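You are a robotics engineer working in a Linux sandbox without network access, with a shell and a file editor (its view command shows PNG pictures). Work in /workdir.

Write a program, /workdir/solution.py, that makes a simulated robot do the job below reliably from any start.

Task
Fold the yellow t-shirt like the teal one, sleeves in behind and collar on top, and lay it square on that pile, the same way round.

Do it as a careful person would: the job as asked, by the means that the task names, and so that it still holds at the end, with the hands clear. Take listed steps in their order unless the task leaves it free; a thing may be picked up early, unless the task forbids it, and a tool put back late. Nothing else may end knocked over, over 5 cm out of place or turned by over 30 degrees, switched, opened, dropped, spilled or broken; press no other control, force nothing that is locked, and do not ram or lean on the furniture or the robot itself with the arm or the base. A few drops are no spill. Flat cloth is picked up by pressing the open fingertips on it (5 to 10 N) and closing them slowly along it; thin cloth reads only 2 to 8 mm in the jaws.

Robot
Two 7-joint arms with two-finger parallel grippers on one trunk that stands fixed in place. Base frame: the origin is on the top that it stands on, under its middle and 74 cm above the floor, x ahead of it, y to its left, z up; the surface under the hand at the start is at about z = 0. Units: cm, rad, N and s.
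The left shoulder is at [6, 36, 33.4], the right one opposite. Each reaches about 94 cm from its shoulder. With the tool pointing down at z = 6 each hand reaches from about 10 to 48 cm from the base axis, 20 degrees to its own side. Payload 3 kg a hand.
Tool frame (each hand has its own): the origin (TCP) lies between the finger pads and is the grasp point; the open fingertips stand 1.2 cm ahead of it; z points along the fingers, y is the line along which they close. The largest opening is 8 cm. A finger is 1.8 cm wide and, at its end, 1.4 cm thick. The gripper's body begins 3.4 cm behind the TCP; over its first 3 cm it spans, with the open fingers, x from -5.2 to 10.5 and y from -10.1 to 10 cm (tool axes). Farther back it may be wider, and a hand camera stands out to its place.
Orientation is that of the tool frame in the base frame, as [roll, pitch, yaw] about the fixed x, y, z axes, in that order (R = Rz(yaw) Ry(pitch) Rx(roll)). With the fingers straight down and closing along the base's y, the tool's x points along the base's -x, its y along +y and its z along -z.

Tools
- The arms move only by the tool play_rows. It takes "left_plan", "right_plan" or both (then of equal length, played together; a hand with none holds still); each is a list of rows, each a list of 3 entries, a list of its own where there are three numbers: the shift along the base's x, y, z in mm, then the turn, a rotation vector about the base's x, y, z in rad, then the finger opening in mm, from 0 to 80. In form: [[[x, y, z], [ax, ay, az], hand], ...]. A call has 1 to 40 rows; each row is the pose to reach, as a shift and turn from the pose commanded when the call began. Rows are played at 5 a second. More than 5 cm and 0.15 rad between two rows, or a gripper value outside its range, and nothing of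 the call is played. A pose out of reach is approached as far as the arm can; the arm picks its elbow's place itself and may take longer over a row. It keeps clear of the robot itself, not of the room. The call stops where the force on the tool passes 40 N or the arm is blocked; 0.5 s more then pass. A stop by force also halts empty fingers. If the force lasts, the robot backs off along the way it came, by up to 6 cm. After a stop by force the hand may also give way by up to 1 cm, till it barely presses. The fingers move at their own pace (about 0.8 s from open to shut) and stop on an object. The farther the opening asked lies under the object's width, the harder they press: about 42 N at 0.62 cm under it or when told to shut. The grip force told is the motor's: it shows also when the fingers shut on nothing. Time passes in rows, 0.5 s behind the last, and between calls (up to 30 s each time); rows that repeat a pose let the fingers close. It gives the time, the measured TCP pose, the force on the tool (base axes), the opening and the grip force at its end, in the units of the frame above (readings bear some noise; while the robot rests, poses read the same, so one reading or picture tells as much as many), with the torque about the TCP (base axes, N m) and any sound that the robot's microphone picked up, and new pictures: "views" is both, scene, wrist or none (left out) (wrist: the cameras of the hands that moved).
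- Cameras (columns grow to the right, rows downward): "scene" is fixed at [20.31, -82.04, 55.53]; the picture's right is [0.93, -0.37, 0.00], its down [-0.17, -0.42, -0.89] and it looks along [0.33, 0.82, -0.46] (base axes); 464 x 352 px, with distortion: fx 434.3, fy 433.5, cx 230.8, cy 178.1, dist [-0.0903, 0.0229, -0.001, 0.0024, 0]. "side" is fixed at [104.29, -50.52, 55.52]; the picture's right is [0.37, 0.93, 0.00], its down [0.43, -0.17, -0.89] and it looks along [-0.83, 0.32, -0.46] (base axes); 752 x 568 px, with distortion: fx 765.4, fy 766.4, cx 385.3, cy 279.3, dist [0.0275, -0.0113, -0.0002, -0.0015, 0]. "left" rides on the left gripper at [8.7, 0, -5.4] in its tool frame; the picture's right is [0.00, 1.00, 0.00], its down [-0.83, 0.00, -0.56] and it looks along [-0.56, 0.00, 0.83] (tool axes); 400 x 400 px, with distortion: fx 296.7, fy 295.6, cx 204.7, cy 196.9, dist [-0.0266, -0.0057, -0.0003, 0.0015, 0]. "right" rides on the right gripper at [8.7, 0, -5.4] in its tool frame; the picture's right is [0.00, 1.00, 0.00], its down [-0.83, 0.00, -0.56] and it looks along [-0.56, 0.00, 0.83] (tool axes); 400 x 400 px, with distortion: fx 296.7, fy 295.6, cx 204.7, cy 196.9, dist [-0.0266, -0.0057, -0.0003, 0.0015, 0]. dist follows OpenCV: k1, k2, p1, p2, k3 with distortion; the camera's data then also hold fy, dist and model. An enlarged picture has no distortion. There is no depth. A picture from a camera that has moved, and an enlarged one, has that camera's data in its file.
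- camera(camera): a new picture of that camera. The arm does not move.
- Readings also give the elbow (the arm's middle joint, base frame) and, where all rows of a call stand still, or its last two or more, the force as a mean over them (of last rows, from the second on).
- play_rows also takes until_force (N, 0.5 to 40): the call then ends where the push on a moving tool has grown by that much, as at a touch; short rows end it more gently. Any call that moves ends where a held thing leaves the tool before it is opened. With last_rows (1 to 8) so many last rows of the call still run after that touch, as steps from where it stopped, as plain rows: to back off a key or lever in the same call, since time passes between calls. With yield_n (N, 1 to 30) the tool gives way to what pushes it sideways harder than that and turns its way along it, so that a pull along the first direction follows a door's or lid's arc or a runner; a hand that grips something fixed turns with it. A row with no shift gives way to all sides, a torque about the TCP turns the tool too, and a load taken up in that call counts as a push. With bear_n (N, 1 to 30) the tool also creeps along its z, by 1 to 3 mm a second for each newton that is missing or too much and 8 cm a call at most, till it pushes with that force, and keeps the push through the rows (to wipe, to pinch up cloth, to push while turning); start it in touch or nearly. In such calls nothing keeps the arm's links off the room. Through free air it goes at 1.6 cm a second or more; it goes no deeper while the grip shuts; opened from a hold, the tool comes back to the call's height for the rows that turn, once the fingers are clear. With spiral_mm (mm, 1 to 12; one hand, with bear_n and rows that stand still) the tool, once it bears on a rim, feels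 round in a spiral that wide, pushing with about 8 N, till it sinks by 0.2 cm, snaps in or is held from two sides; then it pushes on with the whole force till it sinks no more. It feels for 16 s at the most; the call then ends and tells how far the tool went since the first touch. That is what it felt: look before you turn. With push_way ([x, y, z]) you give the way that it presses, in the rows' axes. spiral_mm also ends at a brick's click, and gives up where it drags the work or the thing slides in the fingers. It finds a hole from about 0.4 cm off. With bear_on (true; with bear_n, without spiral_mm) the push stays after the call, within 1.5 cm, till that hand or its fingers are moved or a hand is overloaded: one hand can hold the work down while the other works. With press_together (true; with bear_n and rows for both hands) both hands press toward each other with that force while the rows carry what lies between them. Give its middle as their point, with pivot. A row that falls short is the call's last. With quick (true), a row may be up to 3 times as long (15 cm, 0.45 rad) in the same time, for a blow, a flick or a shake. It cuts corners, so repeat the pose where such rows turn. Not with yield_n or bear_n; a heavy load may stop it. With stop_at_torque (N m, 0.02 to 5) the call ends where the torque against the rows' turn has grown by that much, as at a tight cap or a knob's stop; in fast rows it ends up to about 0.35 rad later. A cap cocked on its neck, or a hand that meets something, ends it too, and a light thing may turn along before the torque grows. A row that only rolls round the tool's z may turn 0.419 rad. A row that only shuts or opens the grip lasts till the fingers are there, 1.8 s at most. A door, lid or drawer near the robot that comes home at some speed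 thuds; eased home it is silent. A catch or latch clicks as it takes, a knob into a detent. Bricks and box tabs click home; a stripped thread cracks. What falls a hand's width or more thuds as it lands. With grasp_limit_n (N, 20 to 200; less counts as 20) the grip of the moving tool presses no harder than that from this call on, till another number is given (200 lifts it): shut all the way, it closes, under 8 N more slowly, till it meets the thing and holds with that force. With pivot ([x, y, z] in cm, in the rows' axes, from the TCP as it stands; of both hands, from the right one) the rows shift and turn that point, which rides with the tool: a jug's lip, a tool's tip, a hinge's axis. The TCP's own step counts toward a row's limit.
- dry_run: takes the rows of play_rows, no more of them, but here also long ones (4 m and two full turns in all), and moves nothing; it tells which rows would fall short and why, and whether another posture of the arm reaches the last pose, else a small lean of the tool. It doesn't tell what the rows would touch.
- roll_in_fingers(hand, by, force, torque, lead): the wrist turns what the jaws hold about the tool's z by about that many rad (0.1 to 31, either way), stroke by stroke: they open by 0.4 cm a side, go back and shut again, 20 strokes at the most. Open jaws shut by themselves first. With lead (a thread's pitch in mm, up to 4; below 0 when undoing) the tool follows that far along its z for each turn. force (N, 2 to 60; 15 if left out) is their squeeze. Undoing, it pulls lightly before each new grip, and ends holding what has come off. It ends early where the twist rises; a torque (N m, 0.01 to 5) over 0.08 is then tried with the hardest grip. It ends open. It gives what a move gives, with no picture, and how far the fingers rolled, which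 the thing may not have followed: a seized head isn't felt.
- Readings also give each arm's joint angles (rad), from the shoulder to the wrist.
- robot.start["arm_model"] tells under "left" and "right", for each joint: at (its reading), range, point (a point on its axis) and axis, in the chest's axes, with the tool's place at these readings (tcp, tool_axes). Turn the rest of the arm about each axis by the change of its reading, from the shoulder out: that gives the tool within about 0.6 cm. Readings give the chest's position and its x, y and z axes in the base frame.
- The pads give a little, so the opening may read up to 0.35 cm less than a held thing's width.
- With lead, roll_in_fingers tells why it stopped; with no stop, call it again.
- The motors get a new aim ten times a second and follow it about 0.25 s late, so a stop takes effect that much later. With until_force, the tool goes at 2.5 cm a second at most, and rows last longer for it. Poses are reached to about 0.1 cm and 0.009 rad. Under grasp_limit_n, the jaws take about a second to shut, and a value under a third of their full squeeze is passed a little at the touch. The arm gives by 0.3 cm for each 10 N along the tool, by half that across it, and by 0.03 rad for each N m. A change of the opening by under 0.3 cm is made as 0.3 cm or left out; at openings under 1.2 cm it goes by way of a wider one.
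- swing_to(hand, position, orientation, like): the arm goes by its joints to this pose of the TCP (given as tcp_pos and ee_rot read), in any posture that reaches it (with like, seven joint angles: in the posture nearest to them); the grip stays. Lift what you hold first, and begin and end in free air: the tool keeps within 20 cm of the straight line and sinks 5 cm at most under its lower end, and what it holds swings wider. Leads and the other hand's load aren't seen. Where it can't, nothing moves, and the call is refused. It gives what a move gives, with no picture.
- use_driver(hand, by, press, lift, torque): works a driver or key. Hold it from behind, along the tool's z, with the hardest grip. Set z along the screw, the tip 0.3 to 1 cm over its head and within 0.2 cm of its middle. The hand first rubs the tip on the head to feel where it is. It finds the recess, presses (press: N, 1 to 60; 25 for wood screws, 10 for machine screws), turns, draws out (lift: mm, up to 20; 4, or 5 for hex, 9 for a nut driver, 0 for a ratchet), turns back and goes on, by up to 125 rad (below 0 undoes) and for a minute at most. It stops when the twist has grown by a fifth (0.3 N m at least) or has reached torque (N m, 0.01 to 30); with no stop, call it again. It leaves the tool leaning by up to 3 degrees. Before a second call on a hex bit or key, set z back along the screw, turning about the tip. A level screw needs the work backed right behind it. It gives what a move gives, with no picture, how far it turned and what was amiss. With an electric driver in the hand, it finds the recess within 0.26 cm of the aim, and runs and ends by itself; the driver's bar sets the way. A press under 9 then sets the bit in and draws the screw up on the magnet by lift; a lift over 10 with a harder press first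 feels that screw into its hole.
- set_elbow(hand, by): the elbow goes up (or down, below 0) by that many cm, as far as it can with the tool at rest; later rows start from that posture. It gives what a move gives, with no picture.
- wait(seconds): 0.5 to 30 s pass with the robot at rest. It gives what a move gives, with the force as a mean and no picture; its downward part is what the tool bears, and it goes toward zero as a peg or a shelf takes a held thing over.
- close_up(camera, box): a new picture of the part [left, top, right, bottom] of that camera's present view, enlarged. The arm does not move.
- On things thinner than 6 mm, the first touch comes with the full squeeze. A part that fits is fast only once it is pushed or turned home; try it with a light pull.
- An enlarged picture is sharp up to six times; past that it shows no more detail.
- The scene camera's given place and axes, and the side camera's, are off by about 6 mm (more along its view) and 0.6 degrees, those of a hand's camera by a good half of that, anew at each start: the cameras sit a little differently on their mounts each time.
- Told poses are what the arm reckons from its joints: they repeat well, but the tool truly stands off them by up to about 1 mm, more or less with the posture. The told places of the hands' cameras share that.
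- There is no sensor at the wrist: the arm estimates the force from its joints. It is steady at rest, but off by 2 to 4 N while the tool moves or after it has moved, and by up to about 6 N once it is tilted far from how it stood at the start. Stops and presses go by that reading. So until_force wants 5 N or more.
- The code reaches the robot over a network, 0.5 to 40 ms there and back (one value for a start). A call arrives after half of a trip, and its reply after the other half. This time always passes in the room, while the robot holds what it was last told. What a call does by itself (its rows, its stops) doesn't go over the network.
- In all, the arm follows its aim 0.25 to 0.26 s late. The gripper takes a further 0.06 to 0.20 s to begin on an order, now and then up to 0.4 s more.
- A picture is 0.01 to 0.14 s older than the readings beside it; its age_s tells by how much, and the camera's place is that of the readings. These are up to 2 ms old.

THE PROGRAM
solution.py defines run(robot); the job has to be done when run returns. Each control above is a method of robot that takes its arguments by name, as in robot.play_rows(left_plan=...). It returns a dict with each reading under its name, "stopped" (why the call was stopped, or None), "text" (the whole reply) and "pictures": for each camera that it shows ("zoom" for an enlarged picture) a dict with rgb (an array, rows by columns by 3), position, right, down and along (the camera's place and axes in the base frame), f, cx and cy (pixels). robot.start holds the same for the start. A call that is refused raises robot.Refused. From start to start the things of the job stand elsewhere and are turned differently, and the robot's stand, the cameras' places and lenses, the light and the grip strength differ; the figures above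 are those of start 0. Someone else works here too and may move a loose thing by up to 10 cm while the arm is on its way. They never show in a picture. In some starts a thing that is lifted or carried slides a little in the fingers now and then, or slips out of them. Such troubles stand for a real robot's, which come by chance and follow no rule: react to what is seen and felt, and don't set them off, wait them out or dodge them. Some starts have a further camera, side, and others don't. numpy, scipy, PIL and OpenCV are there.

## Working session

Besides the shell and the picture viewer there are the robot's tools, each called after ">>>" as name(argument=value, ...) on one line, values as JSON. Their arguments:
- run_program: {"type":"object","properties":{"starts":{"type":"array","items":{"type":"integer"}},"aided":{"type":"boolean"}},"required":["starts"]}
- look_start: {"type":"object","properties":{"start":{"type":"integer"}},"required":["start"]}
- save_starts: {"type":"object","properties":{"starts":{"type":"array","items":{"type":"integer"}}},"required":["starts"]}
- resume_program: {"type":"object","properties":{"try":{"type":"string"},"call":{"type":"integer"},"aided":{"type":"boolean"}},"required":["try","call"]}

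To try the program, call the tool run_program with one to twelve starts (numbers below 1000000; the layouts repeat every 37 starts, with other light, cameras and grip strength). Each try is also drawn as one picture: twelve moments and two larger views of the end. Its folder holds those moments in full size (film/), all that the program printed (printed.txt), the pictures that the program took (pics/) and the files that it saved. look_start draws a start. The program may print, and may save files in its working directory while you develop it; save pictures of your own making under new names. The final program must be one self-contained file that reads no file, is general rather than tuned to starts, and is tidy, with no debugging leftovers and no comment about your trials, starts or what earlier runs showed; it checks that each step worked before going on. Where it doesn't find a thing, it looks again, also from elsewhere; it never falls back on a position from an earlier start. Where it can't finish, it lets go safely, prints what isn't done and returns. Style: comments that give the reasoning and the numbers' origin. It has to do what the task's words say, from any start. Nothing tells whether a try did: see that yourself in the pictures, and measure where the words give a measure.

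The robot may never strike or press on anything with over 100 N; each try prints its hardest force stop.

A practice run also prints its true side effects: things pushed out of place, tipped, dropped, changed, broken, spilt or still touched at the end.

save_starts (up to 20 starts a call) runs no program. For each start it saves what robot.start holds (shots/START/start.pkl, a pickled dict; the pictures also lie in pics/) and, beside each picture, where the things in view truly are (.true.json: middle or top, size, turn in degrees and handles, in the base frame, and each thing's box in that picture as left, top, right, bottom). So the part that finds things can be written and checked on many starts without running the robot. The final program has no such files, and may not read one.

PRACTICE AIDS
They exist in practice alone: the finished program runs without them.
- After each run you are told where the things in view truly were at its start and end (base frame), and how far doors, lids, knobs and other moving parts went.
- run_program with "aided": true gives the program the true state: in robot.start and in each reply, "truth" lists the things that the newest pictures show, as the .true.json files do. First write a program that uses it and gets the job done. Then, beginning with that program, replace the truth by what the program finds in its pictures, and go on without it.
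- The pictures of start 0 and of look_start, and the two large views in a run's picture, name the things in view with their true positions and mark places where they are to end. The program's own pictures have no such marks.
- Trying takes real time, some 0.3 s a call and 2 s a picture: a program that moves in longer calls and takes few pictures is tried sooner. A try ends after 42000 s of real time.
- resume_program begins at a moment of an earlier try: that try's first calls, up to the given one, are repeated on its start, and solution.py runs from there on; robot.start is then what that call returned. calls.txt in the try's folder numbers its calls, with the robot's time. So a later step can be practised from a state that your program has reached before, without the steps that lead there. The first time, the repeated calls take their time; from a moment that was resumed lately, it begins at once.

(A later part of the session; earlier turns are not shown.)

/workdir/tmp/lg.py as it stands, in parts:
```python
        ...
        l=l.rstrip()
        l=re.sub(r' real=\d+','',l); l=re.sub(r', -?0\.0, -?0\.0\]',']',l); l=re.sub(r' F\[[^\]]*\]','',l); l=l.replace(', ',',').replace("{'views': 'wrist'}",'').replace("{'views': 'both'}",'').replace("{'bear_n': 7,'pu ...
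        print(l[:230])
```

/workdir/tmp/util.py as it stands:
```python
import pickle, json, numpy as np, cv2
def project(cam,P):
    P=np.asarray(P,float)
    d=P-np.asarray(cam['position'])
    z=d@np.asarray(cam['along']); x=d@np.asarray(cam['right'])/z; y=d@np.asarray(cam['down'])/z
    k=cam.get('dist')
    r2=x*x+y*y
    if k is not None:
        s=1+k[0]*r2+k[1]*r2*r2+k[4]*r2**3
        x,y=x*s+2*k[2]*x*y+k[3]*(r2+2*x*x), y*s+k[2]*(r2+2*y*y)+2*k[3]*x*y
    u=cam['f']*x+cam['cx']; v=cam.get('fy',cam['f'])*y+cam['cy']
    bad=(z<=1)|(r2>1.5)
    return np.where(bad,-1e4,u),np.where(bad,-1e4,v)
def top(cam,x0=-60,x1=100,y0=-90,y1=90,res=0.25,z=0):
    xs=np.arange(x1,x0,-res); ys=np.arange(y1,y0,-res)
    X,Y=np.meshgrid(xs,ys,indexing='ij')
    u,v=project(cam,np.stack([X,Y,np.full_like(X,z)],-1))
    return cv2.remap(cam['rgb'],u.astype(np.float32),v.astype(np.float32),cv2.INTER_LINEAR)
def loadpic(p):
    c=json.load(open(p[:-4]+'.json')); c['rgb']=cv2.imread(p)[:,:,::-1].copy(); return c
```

```bash
cd /workdir && for s in 0 3 4 9 11 21 30 12 15 1 5 8; do echo "== $s"; grep -v "^m[0-9]\|TRUTH\|TEAL\|^     |\|^   dry\|^   clash\|^area\|^sites\|^room\|still\|HANG\|^plan cost\|stretch lack\|swing refused" runs/016_start$s/log.txt | sed 's/, /,/g; s/np.float64//g; s/ PICS//' | cut -c1-200; done > tmp/o.txt; wc tmp/o.txt; awk '/== 30/{exit}1' tmp/o.txt
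```

```text
  520  2861 25655 tmp/o.txt
== 0
variant 9.45 0.6 (40,1.3,3,2.8)
SURVEY 004
tops [] corners [(1.08,[44.1,-14.1]),(1.2,[51.9,-34.9]),(1.37,[34.8,-19.6]),(1.37,[58.8,-20.4])]
CONE [51.25,-33.0] by hem False
WATCH cone 016
WIDE [31.4,-36.82] 210 sleeve hand right laycost 0.0
LOOK open 034
tops [(0.12,-1)] corners [(1.05,[17.8,-15.8]),(2.06,[42.6,-56.8])]
  side -1 clean False folded False chord 37.89 seen [9.45,-3.19] [10.77,-41.06]
  face 0.05999999865889549 314
SIDE berth [36.0,-14.0] 300 1 drag 14 rough 1 flap on top True
LOOK side 054
  face 0 0
half-laid flaw 0.45 worst 1.75 near [6.8,7.2,7.6,7.8,7.9,7.9,8.0,8.2,8.3,8.5,8.4,8.3] bottom [-42.6,-43.1,-43.8,-43.5,-43.6,-43.6,-43.6] far [16.2,16.2,16.4,16.7,16.6,16.6,16.6]
tops [(0.18,-1)] corners [(0.33,[37.2,10.8]),(0.64,[17.8,-0.8]),(0.65,[36.9,-37.9])]
  side -1 clean True folded False chord 38.85 seen [9.45,-3.56] [6.73,-42.32]
  face 0 0
SIDE berth [34.0,-20.0] 320 1 drag 14 rough 0 flap on top True
LOOK side 071
  face 0.0 0
half-laid flaw 0.67 worst 1.5 near [7.6,7.5,7.6,7.7,7.8,8.1,8.0,8.1,8.1,8.2,8.3,8.2] bottom [-43.7,-43.4,-43.3,-42.8,-42.4,-41.5,-40.7] far [17.3,20.9,22.3,20.9,19.4,17.7,16.0]
tops [(0.12,-1),(0.35,-1)] corners [(0.52,[36.4,4.4]),(0.72,[42.7,-41.3])]
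  side -1 clean False folded False chord 34.61 seen [9.45,-3.38] [17.38,-37.06]
  face 0.0 0
SIDE berth [36.0,-14.0] 300 1 drag 14 rough 1 flap on top True
LOOK side 089
tops [(0.46,-1)] corners [(0.33,[35.0,8.8]),(0.46,[17.4,0.6]),(0.71,[37.9,-38.4])]
  side -1 clean True folded False chord 36.71 seen [9.45,-4.02] [9.34,-40.73]
  face 0 0
SIDE berth [34.0,-20.0] 320 1 drag 14 rough 0 flap on top True
LOOK side 106
  face 0 111
tops [(0.22,-1)] corners [(0.43,[10.3,-15.1]),(0.51,[27.2,3.7]),(0.99,[43.2,-41.1])]
  side -1 clean False folded False chord 34.85 seen [9.45,-3.86] [19.75,-37.15]
  face 0 111
SIDE berth [36.0,-14.0] 300 1 drag 14 rough 1 flap on top True
LOOK side 122
  face 0 0
half-laid flaw 0.82 worst 5.36 near [5.0,5.3,5.6,5.9,6.4,6.8,7.3,7.5,7.2,7.4,7.6,7.5] bottom [-32.3,-43.9,-43.7,-42.7,-42.3,-41.7,-41.2] far [17.4,17.0,16.5,16.2,15.7,15.2,17.7]
tops [(0.44,-1)] corners [(0.28,[38.1,8.1]),(0.51,[17.2,0.4]),(0.75,[37.4,-38.1])]
  side -1 clean True folded False chord 35.79 seen [9.45,-5.1] [9.44,-40.89]
  face 0 0
SIDE berth [34.0,-20.0] 320 1 drag 14 rough 0 flap on top True
LOOK side 138
  face 0 39
tops [(0.25,-1)] corners [(0.38,[11.4,-14.8]),(1.01,[36.1,3.7]),(1.06,[44.1,-41.8])]
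CONE [13.26,-14.62] by hem True
WATCH cone 149
WIDE [30.02,-37.82] 200 sleeve hand right laycost 0.0
LOOK open 166
== 3
variant 9.45 0.6 (40,1.3,7,2.8)
SURVEY 005
tops [] corners [(1.25,[59.3,-36.1]),(1.25,[44.4,-18.8]),(1.43,[37.1,-27.1]),(1.74,[59.8,-19.1])]
CONE [58.5,-33.0] by hem False
WATCH cone 018
WIDE [22.02,-11.82] 200 sleeve hand right laycost 0.0
LOOK open 036
tops [(0.1,-1),(0.52,1)] corners [(1.47,[13.1,11.2])]
  side -1 clean False folded False chord 37.62 seen [9.45,-3.47] [11.33,-41.05]
  face 0.07000000029802322 444
SIDE berth [32.0,-14.0] 290 1 drag 14 rough 1 flap on top True
LOOK side 055
  face 0 0
half-laid flaw 0.34 worst 0.91 near [8.4,8.3,8.4,8.4,8.6,8.5,8.6,8.4,8.2,8.1,8.1,8.1] bottom [-43.8,-43.9,-43.7,-43.6,-43.6,-43.6,-43.5] far [16.7,16.7,16.7,16.8,16.7,16.6,16.5]
LOOK strip 070
strip collar 0.08 [-0.4,-0.17] -0.01 edges [[9.1,9.2,9.3,9.5,9.7,9.7,9.7,9.5,9.3,9.2,9.1,8.9],[9.2,9.5,9.5,9.4,9.3,9.4,9.3,9.4,9.3,9.4,9.4,9.1]] bottom [-43.64,-43.78]
LOOK packet 086
packet flaw 0.62 size [19.95,21.4] min [-9.67,-10.92] widths [19.8,19.9,19.6,19.4,18.9,18.7]
WATCH pile 089
pile 0.11 (array([ 34.2,-51.6]),(42.3))
TRANSFER ((-1.1503565351719245),[0]) (40,1.3,7,2.8)
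DOWN 100
WATCH END 103
placed [-9.94,-10.19] [11.14,12.28] fit [(0.68,[0.6,1.6],-0.07),(0.69,[0.7,1.0],3.02)]
== 4
variant 15.0 0.6 (34,1.0,3,2.4)
SURVEY 005
tops [] corners [(1.09,[31.6,-9.0]),(1.27,[24.7,-16.7]),(1.29,[47.5,-10.1]),(1.37,[46.2,-26.4])]
CONE [45.5,-23.0] by hem False
WATCH cone 017
WIDE [29.4,-32.82] 210 sleeve hand right laycost 0.0
LOOK open 034
tops [(0.12,-1)] corners [(0.62,[16.6,-13.2]),(1.69,[40.0,-54.5])]
  side -1 clean True folded False chord 37.43 seen [9.45,-3.5] [11.57,-40.87]
  face 0.05000000074505806 346
SIDE berth [34.0,-12.0] 300 1 drag 14 rough 0 flap on top True
LOOK side 053
  face 0 0
half-laid flaw 0.29 worst 1.69 near [6.9,7.1,7.5,7.7,7.6,7.5,7.6,7.5,7.4,7.2,7.2,6.9] bottom [-43.3,-43.4,-43.5,-43.3,-43.3,-43.3,-43.4] far [16.5,16.5,16.4,16.4,16.5,16.5,16.4]
tops [(0.22,-1)] corners [(0.29,[35.7,12.8]),(0.45,[15.2,2.2]),(0.54,[35.3,-35.5])]
  side -1 clean True folded False chord 38.74 seen [9.45,-3.63] [14.25,-42.08]
  face 0 0
SIDE berth [34.0,-18.0] 320 1 drag 14 rough 0 flap on top True
LOOK side 070
  face 0.05000000074505806 14
tops [(0.14,-1)] corners [(0.22,[10.8,-10.6]),(0.24,[26.7,7.2]),(0.88,[42.9,-40.1])]
  side -1 clean True folded False chord 38.71 seen [9.45,-3.47] [14.96,-41.78]
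  face 0.05000000074505806 14
SIDE berth [34.0,-18.0] 320 1 drag 14 rough 0 flap on top True
LOOK side 087
  face 0 0
half-laid flaw 0.24 worst 2.07 near [6.6,6.5,6.7,6.8,6.8,6.9,6.7,6.7,6.6,6.6,6.3,6.5] bottom [-43.6,-43.7,-43.4,-43.4,-43.1,-43.1,-43.0] far [16.6,16.5,16.5,16.6,16.4,16.5,16.2]
tops [(0.19,-1)] corners [(0.23,[27.1,6.2]),(0.41,[10.9,-10.4]),(0.55,[42.9,-39.8])]
  side -1 clean True folded False chord 38.51 seen [9.45,-3.63] [15.77,-41.62]
  face 0 0
SIDE berth [34.0,-18.0] 320 1 drag 14 rough 0 flap on top True
LOOK side 104
  face 0.03999999910593033 0
tops [(0.17,-1)] corners [(0.27,[26.5,6.1]),(0.3,[10.8,-11.1]),(0.65,[43.1,-40.0])]
  side -1 clean True folded False chord 38.37 seen [9.45,-3.75] [16.72,-41.42]
  face 0.03999999910593033 0
SIDE berth [34.0,-18.0] 320 1 drag 14 rough 0 flap on top True
LOOK side 120
  face 0 0
half-laid flaw 0.59 worst 1.64 near [9.3,9.2,9.3,9.0,8.9,8.6,8.4,8.3,8.0,7.5,7.1,7.0] bottom [-43.7,-43.3,-43.1,-42.8,-42.7,-42.5,-42.2] far [16.2,16.3,16.2,16.3,16.0,16.0,17.1]
LOOK strip 134
strip collar 0.17 [0.98,0.31] -0.04 edges [[8.8,9.0,9.3,9.2,9.2,9.3,9.2,9.1,8.9,8.7,8.4,8.3],[8.9,9.2,9.1,9.1,9.2,9.1,8.9,9.0,8.7,8.9,8.8,8.2]] bottom [-43.19,-41.47]
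LOOK packet 147
packet flaw 0.63 size [20.46,20.94] min [-12.02,-10.31] widths [20.2,20.4,20.1,19.5,19.5,17.4]
WATCH pile 151
pile 0.11 (array([ 26. ,-47.1]),(47.2))
TRANSFER ((-1.595871865497788),[-0.5]) (34,1.0,3,2.4)
DOWN 162
WATCH END 165
placed [-9.42,-10.88] [11.1,14.02] fit [(0.76,[0.7,1.1],-3.05),(0.79,[0.4,1.3],0.04)]
== 9
variant 9.45 1.2 (46,1.5,5,3.2)
SURVEY 005
tops [] corners [(1.0,[37.2,-18.9]),(1.26,[32.8,-28.9]),(1.4,[52.5,-15.0]),(1.45,[55.8,-30.2])]
CONE [54.5,-28.25] by hem False
WATCH cone 017
WIDE [29.39,-27.15] 230 sleeve hand right laycost 0.0
LOOK open 035
tops [(0.15,-1)] corners [(0.58,[11.1,-12.0]),(1.71,[46.7,-42.7])]
  side -1 clean True folded False chord 32.99 seen [9.45,-3.62] [7.36,-36.54]
  face 0.05000000074505806 384
SIDE berth [34.0,-20.0] 320 1 drag 14 rough 0 flap on top True
LOOK side 054
  face 0 0
half-laid flaw 0.35 worst 0.77 near [8.5,8.8,8.7,8.7,8.6,8.6,8.5,8.5,8.6,8.7,9.0,9.2] bottom [-44.0,-44.1,-43.0,-42.9,-43.0,-42.9,-42.9] far [15.9,16.0,16.0,16.1,15.9,16.0,16.0]
LOOK strip 069
strip collar 0.11 [-0.17,-0.15] 0.0 edges [[8.7,8.8,8.8,8.8,8.8,8.8,8.7,8.8,8.6,8.8,9.1,9.1],[8.4,8.8,8.8,9.0,8.9,8.9,8.8,8.8,8.8,8.7,8.7,8.6]] bottom [-42.94,-42.55]
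SETBACK stopped in row 1 (left hand): the arm was blocked (arm near the other arm); the commanded pose is now the measured one
LOOK packet 116
packet flaw 0.87 size [18.98,41.78] min [-9.6,-20.24] widths [17.1,17.4,17.5,17.1,17.1,17.1]
tops [] corners [(0.64,[53.0,-27.1]),(0.68,[10.1,-13.8]),(0.82,[21.5,0.4]),(0.84,[41.4,-40.1])]
CONE [51.1,-27.16] by hem True
WATCH cone 127
WIDE [29.82,-24.6] 240 sleeve hand right laycost 0.0
LOOK open 143
tops [] corners [(0.74,[50.3,-36.8]),(1.23,[48.1,-7.8]),(1.63,[7.5,-12.3])]
CONE [49.15,-34.84] by hem True
WATCH cone 154
WIDE [29.82,-24.6] 240 sleeve hand right laycost 0.0
LOOK open 170
tops [] corners [(0.34,[49.8,-37.9]),(0.35,[36.6,-0.4]),(0.59,[57.1,-28.4]),(1.99,[7.3,-11.5])]
CONE [49.62,-36.1] by hem True
WATCH cone 181
WIDE [28.75,-25.44] 230 sleeve hand left laycost 0.0
LOOK open 196
== 11
variant 9.45 1.2 (40,1.3,3,2.8)
SURVEY 004
tops [] corners [(1.15,[51.3,-32.2]),(1.19,[39.6,-13.2]),(1.27,[30.9,-20.6]),(1.67,[55.0,-17.0])]
CONE [50.0,-30.75] by hem False
WATCH cone 016
WIDE [29.39,-25.15] 230 sleeve hand right laycost 0.0
LOOK open 035
tops [] corners [(0.32,[36.1,8.0]),(0.35,[61.0,-12.9]),(2.28,[11.1,-10.4]),(2.69,[47.0,-39.1])]
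CONE [36.3,6.2] by hem True
WATCH cone 046
WIDE [29.39,-25.15] 230 sleeve hand right laycost 0.0
LOOK open 063
tops [(0.11,-1),(0.52,1)] corners [(1.88,[11.1,-9.5])]
  side -1 clean False folded False chord 37.16 seen [9.45,-3.36] [11.94,-40.44]
  face 0.05999999865889549 0
SIDE berth [32.0,-16.0] 320 1 drag 14 rough 1 flap on top True
LOOK side 082
  face 0 0
half-laid flaw 0.82 worst 4.86 near [6.6,6.6,6.4,7.3,7.9,8.5,9.1,9.6,9.7,10.2,10.4,10.5] bottom [-40.8,-42.3,-43.2,-35.9,-35.3,-34.3,-33.3] far [0.4,4.3,13.1,14.9,15.4,15.5,15.9]
tops [(0.22,-1)] corners [(0.72,[40.3,-37.7]),(1.4,[11.5,-13.9]),(2.18,[12.5,-6.7])]
NoWay no shoulder and hem to take
CONE [40.07,-35.9] by hem True
SETBACK a pinch caught nothing
LOOK open 098
tops [(0.21,-1)] corners [(0.82,[40.8,-37.7]),(1.53,[11.3,-14.1]),(2.54,[11.7,-6.9])]
NoWay no shoulder and hem to take
CONE [53.29,-6.34] by hem False
WATCH cone 108
WIDE [29.39,-25.15] 230 sleeve hand right laycost 0.0
LOOK open 123
tops [(0.11,-1)] corners [(1.18,[47.3,-41.2]),(1.86,[10.4,-10.6])]
  side -1 clean False folded False chord 36.19 seen [9.45,-3.28] [12.91,-39.31]
  face 0.05999999865889549 0
SIDE berth [32.0,-16.0] 320 1 drag 14 rough 1 flap on top True
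LOOK side 141
  face 0 0
half-laid flaw 0.86 worst 4.21 near [6.2,6.3,6.4,7.0,7.6,8.1,8.7,9.0,9.5,9.6,10.1,10.1] bottom [-40.7,-42.9,-43.6,-36.5,-36.2,-35.9,-34.6] far [-0.2,10.1,13.4,14.4,15.2,15.6,16.1]
tops [(0.24,-1)] corners [(0.75,[39.8,-37.5]),(0.78,[26.1,-1.1]),(1.48,[10.2,-13.0])]
NoWay no shoulder and hem to take
CONE [39.55,-35.6] by hem True
SETBACK a pinch caught nothing
LOOK open 156
== 21
variant 15.0 1.2 (40,1.3,7,2.8)
SURVEY 005
tops [] corners [(1.06,[21.2,3.5]),(1.09,[19.5,25.5]),(1.13,[8.9,14.5]),(1.2,[31.0,5.5])]
CONE [19.75,24.0] by hem False
WATCH cone 022
WIDE [28.85,-28.61] 220 sleeve hand left laycost 0.0
LOOK open 041
tops [] corners [(0.75,[49.0,-5.7]),(0.96,[52.7,-29.9]),(1.05,[44.1,-47.3]),(1.4,[13.7,-10.2])]
CONE [48.28,-6.98] by hem True
SETBACK the shirt has been moved
LOOK open 051
tops [] corners [(0.7,[49.1,-5.7]),(0.87,[53.3,-29.7]),(1.13,[44.1,-47.2]),(1.48,[13.7,-10.3])]
CONE [48.28,-6.99] by hem True
SETBACK the shirt has been moved
LOOK open 062
tops [] corners [(0.68,[49.0,-5.7]),(0.88,[53.5,-29.8]),(1.05,[44.2,-47.2]),(1.39,[13.6,-10.2])]
CONE [48.26,-6.99] by hem True
SETBACK the shirt has been moved
LOOK open 073
tops [] corners [(0.72,[49.0,-5.6]),(0.82,[53.4,-29.8]),(1.21,[44.1,-47.3]),(1.51,[13.6,-10.3])]
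CONE [48.21,-6.94] by hem True
SETBACK the shirt has been moved
LOOK open 083
tops [] corners [(0.76,[49.1,-5.7]),(0.91,[53.5,-29.7]),(1.17,[44.1,-47.1]),(1.43,[13.6,-10.2])]
CONE [48.3,-6.99] by hem True
SETBACK the shirt has been moved
LOOK open 093
tops [] corners [(0.69,[49.0,-5.7]),(0.93,[53.6,-29.7]),(1.12,[44.1,-47.3]),(1.48,[13.7,-10.3])]
CONE [48.25,-7.02] by hem True
SETBACK the shirt has been moved
LOOK open 103
tops [] corners [(0.68,[49.0,-5.6]),(0.94,[53.2,-29.7]),(1.17,[44.0,-47.2]),(1.43,[13.6,-10.2])]
CONE [48.2,-6.94] by hem True
SETBACK the shirt has been moved
LOOK open 113
tops [] corners [(0.68,[49.0,-5.6]),(0.74,[53.3,-29.8]),(1.13,[44.1,-47.1]),(1.49,[13.6,-10.3])]
CONE [48.21,-6.88] by hem True
SETBACK the shirt has been moved
```

```bash
cd /workdir && awk '/== 30/{p=1}p' tmp/o.txt | cut -c1-170
```

```text
== 30
variant 9.45 0.6 (34,1.0,3,2.4)
SURVEY 005
tops [] corners [(1.22,[32.9,-21.2]),(1.32,[27.4,-30.1]),(1.6,[49.4,-33.1]),(1.61,[47.2,-18.7])]
CONE [48.5,-31.0] by hem False
WATCH cone 018
WIDE [31.4,-34.82] 210 sleeve hand right laycost 0.0
LOOK open 036
tops [(0.12,-1),(0.38,1)] corners [(0.85,[18.3,-14.0])]
  side -1 clean False folded False chord 37.49 seen [9.45,-3.74] [12.15,-41.13]
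  face 0.07000000029802322 444
SIDE berth [34.0,-22.0] 310 1 drag 14 rough 1 flap on top True
LOOK side 055
  face 0 0
half-laid flaw 0.32 worst 2.17 near [6.2,6.4,6.5,6.7,6.9,7.0,7.1,7.1,7.1,7.3,7.6,7.7] bottom [-43.2,-43.1,-43.6,-43.2,-43.1,-43.1,-43.0] far [16.0,16.1,16.3,16.2,16.2,16.
tops [(0.19,-1)] corners [(0.24,[30.6,1.7]),(0.32,[13.6,-12.0]),(0.77,[39.0,-45.7])]
  side -1 clean True folded False chord 37.98 seen [9.45,-3.9] [7.68,-41.84]
  face 0 0
SIDE berth [34.0,-22.0] 310 1 drag 14 rough 0 flap on top True
LOOK side 072
  face 0 0
half-laid flaw 0.19 worst 1.78 near [6.8,6.9,6.8,6.9,6.8,6.8,6.9,6.8,7.1,7.2,7.5,7.8] bottom [-43.4,-43.3,-43.3,-43.4,-43.3,-43.3,-43.4] far [16.5,16.4,16.5,16.5,16.6,16.
tops [(0.11,-1)] corners [(0.18,[28.7,2.9]),(0.29,[11.3,-12.0]),(0.68,[37.8,-45.7])]
  side -1 clean True folded False chord 38.62 seen [9.45,-3.41] [8.61,-42.01]
  face 0 0
SIDE berth [34.0,-22.0] 310 1 drag 14 rough 0 flap on top True
LOOK side 089
  face 0 0
half-laid flaw 0.2 worst 1.56 near [7.2,7.1,7.1,7.2,7.4,7.4,7.3,7.3,7.2,7.3,7.3,7.2] bottom [-43.5,-43.6,-43.4,-43.2,-43.2,-43.1,-43.2] far [16.5,16.4,16.5,16.5,16.4,16.4
tops [(0.13,-1)] corners [(0.29,[29.4,3.0]),(0.36,[10.8,-11.2]),(0.67,[38.2,-44.6])]
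  side -1 clean True folded False chord 38.33 seen [9.45,-3.71] [9.11,-42.04]
  face 0 0
SIDE berth [34.0,-22.0] 310 1 drag 14 rough 0 flap on top True
LOOK side 106
  face 0 0
half-laid flaw 0.18 worst 1.38 near [7.4,7.5,7.4,7.5,7.5,7.4,7.5,7.6,7.5,7.5,7.6,7.8] bottom [-42.8,-43.1,-42.9,-43.1,-43.1,-43.0,-43.1] far [16.4,16.5,16.6,16.5,16.7,16.
LOOK strip 119
strip collar 0.12 [0.15,0.01] 0.06 edges [[8.7,8.8,8.7,8.6,8.7,8.7,8.6,8.7,8.7,8.7,8.6,8.8],[8.6,8.7,8.6,8.6,8.7,8.7,8.7,8.6,8.6,8.7,8.5,8.6]] bottom [-42.37,-43.08]
SETBACK the arms have no way for the next step
LOOK strip 162
strip collar 0.12 [0.13,-0.05] 0.07 edges [[8.7,8.6,8.7,8.6,8.6,8.7,8.6,8.7,8.7,8.6,8.6,8.8],[8.5,8.8,8.7,8.7,8.7,8.8,8.6,8.6,8.5,8.7,8.6,8.6]] bottom [-42.37,-43.08]
SETBACK the arms have no way for the next step
LOOK strip 198
strip collar 0.15 [0.22,-0.1] 0.06 edges [[8.6,8.6,8.7,8.5,8.6,8.7,8.6,8.6,8.7,8.6,8.6,8.8],[8.5,8.7,8.8,8.7,8.7,8.7,8.7,8.6,8.6,8.7,8.6,8.6]] bottom [-42.52,-43.08]
SETBACK the arms have no way for the next step
LOOK strip 241
strip collar 0.12 [0.1,-0.1] 0.07 edges [[8.6,8.7,8.5,8.6,8.6,8.7,8.7,8.7,8.8,8.7,8.7,8.8],[8.5,8.6,8.8,8.7,8.6,8.8,8.6,8.5,8.6,8.8,8.6,8.6]] bottom [-42.38,-43.07]
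SETBACK the arms have no way for the next step
== 12
variant 9.45 0.6 (46,1.5,5,3.2)
SURVEY 005
tops [] corners [(1.26,[61.5,-27.3]),(1.26,[45.1,-22.7]),(1.34,[56.4,-43.4]),(1.46,[37.6,-29.2])]
CONE [55.5,-41.0] by hem False
WATCH cone 017
WIDE [30.56,-29.25] 220 sleeve hand right laycost 0.0
LOOK open 036
tops [(0.16,-1)] corners [(1.68,[15.3,-11.3]),(1.91,[44.5,-49.1])]
  side -1 clean False folded False chord 36.32 seen [9.45,-3.51] [12.3,-39.72]
  face 0.05000000074505806 369
SIDE berth [34.0,-20.0] 310 1 drag 14 rough 1 flap on top True
LOOK side 056
  face 0 0
half-laid flaw 0.43 worst 3.47 near [5.1,5.6,6.1,5.9,6.5,6.8,6.9,7.1,7.2,7.5,7.8,8.1] bottom [-36.1,-43.2,-43.1,-43.1,-43.2,-43.2,-43.3] far [16.1,16.1,16.2,16.2,16.3,16.
tops [(0.25,-1)] corners [(0.17,[27.5,4.3]),(0.32,[12.9,-10.1]),(0.68,[38.9,-42.7])]
  side -1 clean True folded False chord 38.41 seen [9.45,-3.66] [6.97,-41.99]
  face 0 0
SIDE berth [34.0,-20.0] 310 1 drag 14 rough 0 flap on top True
LOOK side 073
  face 0 0
half-laid flaw 0.16 worst 1.77 near [6.8,7.2,7.4,7.6,7.6,7.8,7.8,7.9,7.9,7.9,8.1,8.2] bottom [-43.2,-43.0,-43.0,-43.1,-43.1,-43.1,-43.0] far [16.4,16.5,16.5,16.7,16.5,16.
tops [(0.16,-1)] corners [(0.27,[28.4,6.2]),(0.29,[11.6,-9.1]),(0.84,[39.3,-42.1])]
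  side -1 clean True folded False chord 38.4 seen [9.45,-3.34] [9.74,-41.74]
  face 0 0
SIDE berth [34.0,-20.0] 310 1 drag 14 rough 0 flap on top True
LOOK side 090
  face 0 0
half-laid flaw 0.3 worst 1.31 near [7.6,7.5,7.5,7.5,7.6,7.5,7.6,7.6,7.5,7.6,7.7,7.6] bottom [-43.5,-43.5,-43.2,-43.0,-43.0,-42.9,-43.0] far [16.4,16.1,16.1,16.1,16.1,16.2
LOOK strip 104
strip collar 0.2 [0.25,-0.0] 0.02 edges [[8.5,8.4,8.4,8.7,8.7,8.8,8.8,8.9,8.7,8.8,8.9,8.8],[8.0,8.6,8.9,7.9,8.7,8.9,8.8,8.7,8.7,8.8,8.9,8.4]] bottom [-42.08,-41.92]
SETBACK the arms have no way for the next step
LOOK strip 139
strip collar 0.21 [0.28,-0.22] 0.01 edges [[8.5,8.4,8.5,8.6,8.8,8.9,8.8,8.9,8.8,8.8,8.9,8.8],[8.1,8.6,9.0,8.0,8.8,8.9,8.7,8.7,8.7,9.0,8.9,8.6]] bottom [-42.28,-41.92]
SETBACK the arms have no way for the next step
LOOK strip 168
strip collar 0.18 [0.31,0.11] 0.01 edges [[8.5,8.4,8.4,8.6,8.8,8.9,8.8,8.9,8.8,8.8,8.9,8.8],[8.0,8.5,8.9,7.9,8.8,8.9,8.8,8.7,8.8,8.8,9.1,8.4]] bottom [-42.08,-41.9]
SETBACK the arms have no way for the next step
LOOK strip 205
strip collar 0.18 [0.27,0.29] 0.01 edges [[8.6,8.5,8.5,8.6,8.7,8.8,8.8,8.9,8.8,8.9,8.8,8.9],[8.1,8.7,8.9,7.9,8.7,8.9,8.7,8.8,8.8,8.9,8.9,8.3]] bottom [-42.44,-42.11]
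SETBACK the arms have no way for the next step
== 15
variant 15.0 0.6 (40,1.3,3,2.8)
SURVEY 005
tops [] corners [(1.24,[58.0,-29.6]),(1.27,[41.9,-26.8]),(1.32,[54.6,-45.0]),(1.35,[34.1,-33.4])]
CONE [53.25,-43.75] by hem False
WATCH cone 017
WIDE [28.56,-27.25] 220 sleeve hand right laycost 0.0
LOOK open 035
tops [(0.12,-1),(0.46,1)] corners [(1.79,[12.9,-8.1])]
  side -1 clean False folded False chord 38.56 seen [9.45,-3.03] [11.54,-41.53]
  face 0.07999999821186066 333
SIDE berth [34.0,-20.0] 300 1 drag 14 rough 1 flap on top True
LOOK side 054
  face 0 0
half-laid flaw 0.22 worst 1.3 near [8.6,8.8,8.9,9.3,9.3,9.6,9.7,9.4,8.7,8.2,7.7,7.5] bottom [-43.4,-43.3,-43.1,-43.1,-43.0,-43.0,-42.9] far [16.3,16.3,16.4,16.3,16.5,16.4
tops [(0.25,-1)] corners [(0.33,[38.2,5.3]),(0.4,[16.0,-4.6]),(0.68,[35.4,-42.3])]
  side -1 clean True folded False chord 38.31 seen [9.45,-3.62] [14.79,-41.55]
  face 0 0
SIDE berth [34.0,-20.0] 300 1 drag 14 rough 0 flap on top True
LOOK side 071
  face 0.03999999910593033 2
tops [(0.13,-1)] corners [(0.28,[15.6,-4.6]),(0.56,[39.4,5.7]),(0.64,[36.0,-43.2])]
  side -1 clean True folded False chord 37.68 seen [9.45,-3.29] [18.7,-39.82]
  face 0.03999999910593033 2
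SIDE berth [34.0,-20.0] 300 1 drag 14 rough 0 flap on top True
LOOK side 088
  face 0 0
half-laid flaw 0.52 worst 1.2 near [9.1,9.2,9.4,9.4,9.2,9.3,9.5,9.7,9.1,8.6,8.0,7.7] bottom [-43.3,-43.2,-43.1,-42.8,-42.6,-42.3,-42.2] far [16.4,16.5,16.4,16.2,16.0,15.8
LOOK strip 102
strip collar 0.19 [-0.63,0.34] -0.0 edges [[9.2,9.5,9.8,9.8,9.9,9.7,9.8,10.1,9.4,8.9,8.4,7.8],[9.3,9.7,9.9,10.3,10.0,9.3,8.9,8.8,9.1,9.3,9.4,9.5]] bottom [-42.78,-42.79]
SETBACK a pinch caught nothing
LOOK strip 127
strip collar 0.21 [-0.34,0.66] -0.03 edges [[9.0,9.6,9.7,9.9,9.8,10.2,10.2,9.9,9.4,8.9,8.3,8.1],[9.1,9.6,9.9,10.3,10.4,9.7,9.1,9.1,9.2,9.2,9.2,9.5]] bottom [-41.54,-42.14
LOOK packet 147
packet flaw 0.54 size [21.5,22.1] min [-9.1,-11.04] widths [21.2,21.4,20.6,19.6,18.8,18.0]
WATCH pile 150
pile 0.12 (array([ 31.7,-57.5]),(53.8))
TRANSFER ((-1.001411852756119),[0]) (40,1.3,3,2.8)
DOWN 161
WATCH END 164
placed [-9.98,-11.42] [9.73,12.62] fit [(0.64,[0.3,-0.4],3.06),(0.64,[0.3,0.2],-0.01)]
== 1
variant 9.45 1.2 (40,1.3,7,2.8)
SURVEY 004
tops [] corners [(0.99,[19.3,42.9]),(1.24,[25.9,20.3]),(1.29,[35.6,42.0]),(1.35,[19.0,25.9])]
CONE [32.75,41.25] by hem False
WATCH cone 017
WIDE [20.52,38.22] 170 sleeve hand left laycost 0.0
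LOOK open 034
tops [(0.51,1)] corners [(1.52,[24.6,60.8]),(1.6,[15.9,14.3])]
  side 1 clean False folded False chord 37.07 seen [9.45,-4.51] [11.7,-41.51]
  face 0.0 0
SIDE berth [26.0,6.0] 130 -1 drag 9 rough 1 flap on top True
LOOK side 060
  face 0.03999999910593033 15
tops [(0.27,1)] corners [(0.27,[47.9,-4.4]),(0.88,[4.3,14.9]),(1.18,[31.3,-16.9])]
  side 1 clean True folded False chord 37.82 seen [9.45,-3.6] [5.03,-41.16]
  face 0.03999999910593033 15
SIDE berth [26.0,6.0] 130 -1 drag 9 rough 0 flap on top True
SETBACK the cloth slipped out of the fingers
WATCH cone 081
WIDE [20.52,38.22] 170 sleeve hand left laycost 0.0
LOOK open 098
tops [] corners [(0.67,[25.0,61.0]),(0.85,[45.8,34.6]),(0.89,[37.0,21.9]),(1.12,[17.1,13.4])]
CONE [25.76,58.9] by hem True
WATCH cone 109
WIDE [24.75,29.44] 130 sleeve hand right laycost 0.0
LOOK open 127
tops [] corners [(1.13,[43.3,46.8]),(1.53,[5.5,13.5])]
CONE [7.39,13.7] by hem False
WATCH cone 137
WIDE [19.0,34.0] 180 sleeve hand left laycost 0.0
LOOK open 152
tops [(0.31,-1)] corners [(1.5,[15.0,7.7]),(2.02,[18.0,57.1]),(2.28,[14.5,14.3])]
  side -1 clean False folded False chord 39.0 seen [9.45,-2.93] [14.26,-41.64]
  face 0 333
SIDE berth [26.0,22.0] 250 1 drag 14 rough 1 flap on top True
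LOOK side 174
tops [] corners [(0.32,[40.9,36.4]),(0.73,[9.9,6.4]),(1.07,[42.1,10.1]),(1.18,[22.2,44.3])]
CONE [39.24,35.72] by hem True
CONE [11.39,7.33] by hem True
WATCH cone 216
WIDE [19.0,34.0] 180 sleeve hand left laycost 0.0
LOOK open 231
== 5
variant 9.45 1.2 (34,1.0,3,2.4)
SURVEY 005
tops [] corners [(0.94,[25.8,58.0]),(1.22,[41.5,55.1]),(1.23,[30.6,34.4]),(1.3,[23.7,41.2])]
CONE [40.0,54.25] by hem False
WATCH cone 017
WIDE [19.0,36.0] 180 sleeve hand left laycost 0.0
LOOK open 035
tops [] corners [(0.3,[48.3,52.9]),(0.35,[49.4,22.9]),(1.54,[18.9,59.3]),(1.61,[18.8,12.1])]
CONE [47.06,51.58] by hem True
SETBACK a pinch caught nothing
LOOK open 050
tops [] corners [(0.28,[48.4,53.1]),(0.39,[49.0,23.3]),(1.48,[19.3,12.2]),(1.53,[19.2,59.3])]
CONE [46.69,51.21] by hem True
SETBACK a pinch caught nothing
LOOK open 064
tops [] corners [(0.28,[48.7,52.8]),(0.49,[49.0,23.5]),(1.49,[19.4,12.3]),(1.61,[18.9,59.4])]
CONE [46.49,50.44] by hem True
SETBACK a pinch caught nothing
LOOK open 078
tops [] corners [(0.28,[49.0,52.9]),(0.47,[49.0,23.5]),(1.47,[20.0,59.5]),(1.56,[19.3,12.2])]
CONE [46.25,49.95] by hem True
SETBACK a pinch caught nothing
LOOK open 091
tops [] corners [(0.32,[49.3,52.9]),(0.52,[48.9,23.6]),(1.42,[21.2,59.8]),(1.66,[19.4,12.5])]
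CONE [46.52,49.96] by hem True
SETBACK a pinch caught nothing
LOOK open 104
tops [] corners [(0.41,[49.6,53.0]),(0.52,[49.0,23.7]),(1.54,[21.0,60.1]),(1.64,[19.3,12.5])]
CONE [46.75,50.07] by hem True
WATCH cone 115
WIDE [24.75,29.44] 130 sleeve hand right laycost 0.0
LOOK open 135
tops [(0.15,-1)] corners [(1.08,[5.6,14.4]),(1.95,[44.9,45.8])]
  side -1 clean False folded False chord 34.8 seen [9.45,-3.65] [15.45,-37.92]
  face 0.0 0
SETBACK a pinch caught nothing
LOOK open 148
tops [(0.28,-1)] corners [(1.08,[6.7,12.8]),(1.91,[45.1,45.6])]
  side -1 clean False folded False chord 34.41 seen [9.45,-4.4] [15.04,-38.35]
  face 0 0
SIDE berth [28.0,14.0] 210 1 drag 14 rough 1 flap on top True
LOOK side 166
  face 0.019999999552965164 0
half-laid flaw 0.6 worst 6.57 near [3.4,4.7,5.0,5.7,6.2,6.8,7.3,7.7,7.9,8.1,8.3,8.4] bottom [-29.9,-41.5,-42.3,-42.5,-42.6,-42.8,-41.2] far [13.5,14.8,15.2,15.6,15.8,15.9
tops [(0.25,-1)] corners [(0.76,[40.1,32.2]),(0.77,[49.2,21.1]),(0.79,[4.9,12.5])]
NoWay no shoulder and hem to take
CONE [39.76,30.68] by hem True
WATCH cone 177
WIDE [24.75,29.44] 130 sleeve hand right laycost 0.0
LOOK open 192
== 8
variant 15.0 1.2 (46,1.5,5,3.2)
SURVEY 005
tops [] corners [(0.97,[18.3,45.1]),(1.16,[34.1,46.8]),(1.29,[20.9,28.8]),(1.31,[29.5,23.9])]
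CONE [33.5,45.25] by hem False
WATCH cone 017
WIDE [21.0,32.0] 180 sleeve hand left laycost 0.0
LOOK open 035
tops [(0.35,1),(0.52,-1)] corners [(1.36,[20.6,7.8])]
  side 1 clean False folded False chord 36.77 seen [9.45,-3.6] [14.7,-39.99]
  face 0 0
SIDE berth [22.0,4.0] 120 -1 drag 14 rough 1 flap on top True
LOOK side 054
  face 0.03999999910593033 0
tops [(0.36,1)] corners [(0.67,[1.8,16.3]),(0.89,[20.4,-17.1]),(1.22,[36.9,-11.7]),(2.49,[26.6,-18.3])]
NoWay no shoulder and hem to take
CONE [3.69,15.75] by hem True
WATCH cone 071
WIDE [29.18,26.6] 120 sleeve hand right laycost 0.0
LOOK open 088
tops [] corners [(0.71,[39.9,2.6]),(0.75,[10.2,17.7]),(1.03,[11.8,8.5]),(1.51,[48.5,37.6])]
CONE [38.33,3.93] by hem True
WATCH cone 099
WIDE [21.0,32.0] 180 sleeve hand left laycost 0.0
LOOK open 115
tops [(0.5,1),(0.51,-1)] corners [(1.83,[20.3,6.7])]
  side 1 clean False folded False chord 38.01 seen [9.45,-2.92] [11.09,-40.89]
  face 0 0
SIDE berth [22.0,4.0] 120 -1 drag 14 rough 1 flap on top True
LOOK side 132
  face 0.05000000074505806 0
tops [(0.34,1)] corners [(0.32,[23.2,-19.2]),(0.36,[44.1,-8.1]),(0.79,[1.4,17.9])]
  side 1 clean True folded False chord 38.34 seen [9.45,-4.44] [12.18,-42.68]
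  face 0.05000000074505806 0
SIDE berth [22.0,4.0] 120 -1 drag 14 rough 0 flap on top True
LOOK side 151
  face 0 0
half-laid flaw 0.33 worst 0.74 near [9.3,9.5,9.4,9.3,9.2,9.1,8.9,8.8,8.7,8.6,8.6,8.7] bottom [-43.6,-43.5,-43.2,-43.3,-43.3,-43.2,-43.1] far [16.5,16.3,16.7,16.8,16.6,16.
SETBACK a pinch caught nothing
LOOK side 163
  face 0.0 0
half-laid flaw 0.38 worst 0.85 near [9.1,9.1,9.0,8.9,8.8,8.7,8.7,8.5,8.4,8.4,8.3,8.2] bottom [-43.5,-43.4,-43.3,-43.3,-43.3,-43.3,-43.2] far [16.3,16.8,16.9,16.9,16.7,16.
LOOK strip 177
strip collar 0.22 [0.22,0.31] -0.01 edges [[9.9,9.7,9.4,9.5,9.3,9.1,8.8,8.9,8.9,8.9,8.8,8.8],[9.7,9.7,9.5,9.5,9.4,9.3,9.1,9.0,8.9,8.8,8.6,8.7]] bottom [-42.94,-42.59]
LOOK packet 196
packet flaw 0.64 size [20.46,20.93] min [-9.68,-10.61] widths [19.2,19.9,19.5,18.8,17.9,18.7]
WATCH pile 199
pile 0.14 (array([46.8,14.8]),(140.8))
TRANSFER ((-2.746927646875604),[0]) (46,1.5,5,3.2)
DOWN 211
WATCH END 214
placed [-9.69,-10.95] [10.69,12.6] fit [(0.51,[0.6,0.9],-0.1),(0.58,[0.7,0.3],3.0)]
```

```bash
cd /workdir && ls runs/016_start3/pics | grep png | tr '\n' ' '; HALF=18 python tmp/watch.py 'END' 4 400 runs/016_start{3,4,15,8}
```

```text
000_left.png 000_right.png 000_scene.png 000_side.png 004_left.png 005_right.png 010_right.png 018_left.png 022_left.png 022_right.png 029_scene.png 035_left.png 036_right.png 041_left.png 041_right.png 048_scene.png 054_left.png 055_right.png 060_left.png 060_right.png 069_left.png 070_right.png 076_left.png 076_right.png 085_left.png 086_right.png 089_right.png 092_right.png 097_scene.png 098_right.png 100_right.png 103_right.png 
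```

View /workdir/tmp/a.png

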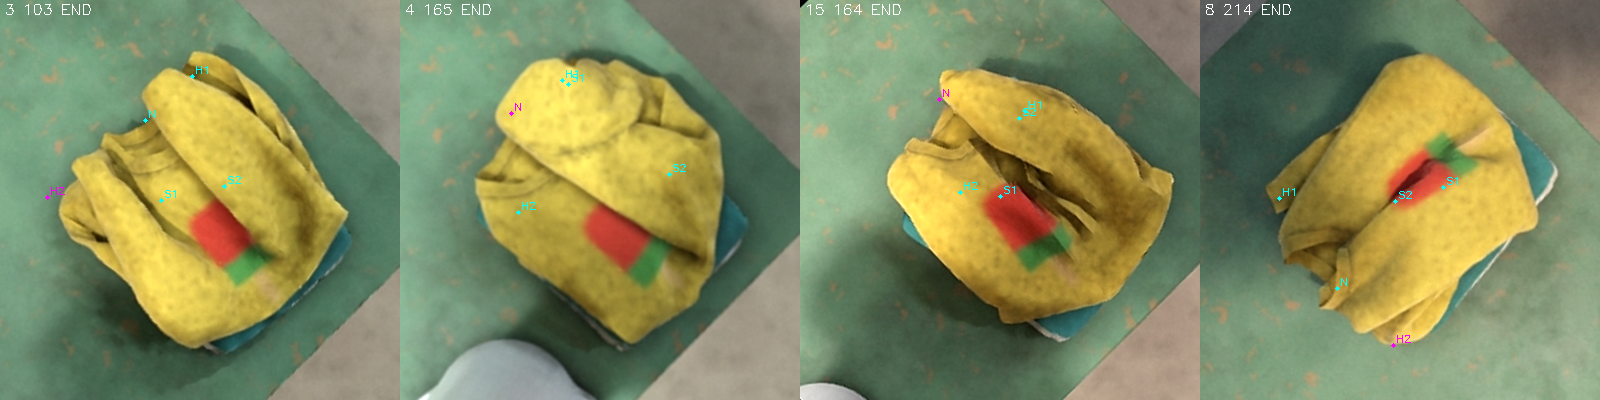

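```bash
cd /workdir && HALF=27 python tmp/watch.py 'LOOK (strip|packet)' 4 400 runs/016_start{3,4,8} && cp tmp/a.png tmp/b.png && cat tmp/mont.py && python tmp/mont.py 3 480 runs/016_start3/pics/{097_scene,098_right,100_right}.png
```

```text
import sys,cv2,numpy as np
def mont(files,out,cols=4,h=400):
    ims=[]
    for f in files:
        im=cv2.imread(f)
        if im is None: continue
        s=h/im.shape[0]; im=cv2.resize(im,(int(im.shape[1]*s),h),interpolation=cv2.INTER_AREA if s<1 else cv2.INTER_CUBIC)
        p=f.split('/'); lab=(p[1].split('_',1)[-1].replace('start','s')+' ' if len(p)>2 else '')+p[-1][:-4]
        cv2.putText(im,lab,(4,14),0,0.45,(0,0,0),3); cv2.putText(im,lab,(4,14),0,0.45,(255,255,255),1); ims.append(im)
    rows=[np.hstack(ims[i:i+cols]) for i in range(0,len(ims),cols)]
    W=max(r.shape[1] for r in rows)
    cv2.imwrite(out,np.vstack([np.pad(r,((0,0),(0,W-r.shape[1]),(0,0))) for r in rows]))
if __name__=='__main__': mont(sys.argv[3:],'/workdir/tmp/a.png',int(sys.argv[1]),int(sys.argv[2]))
```

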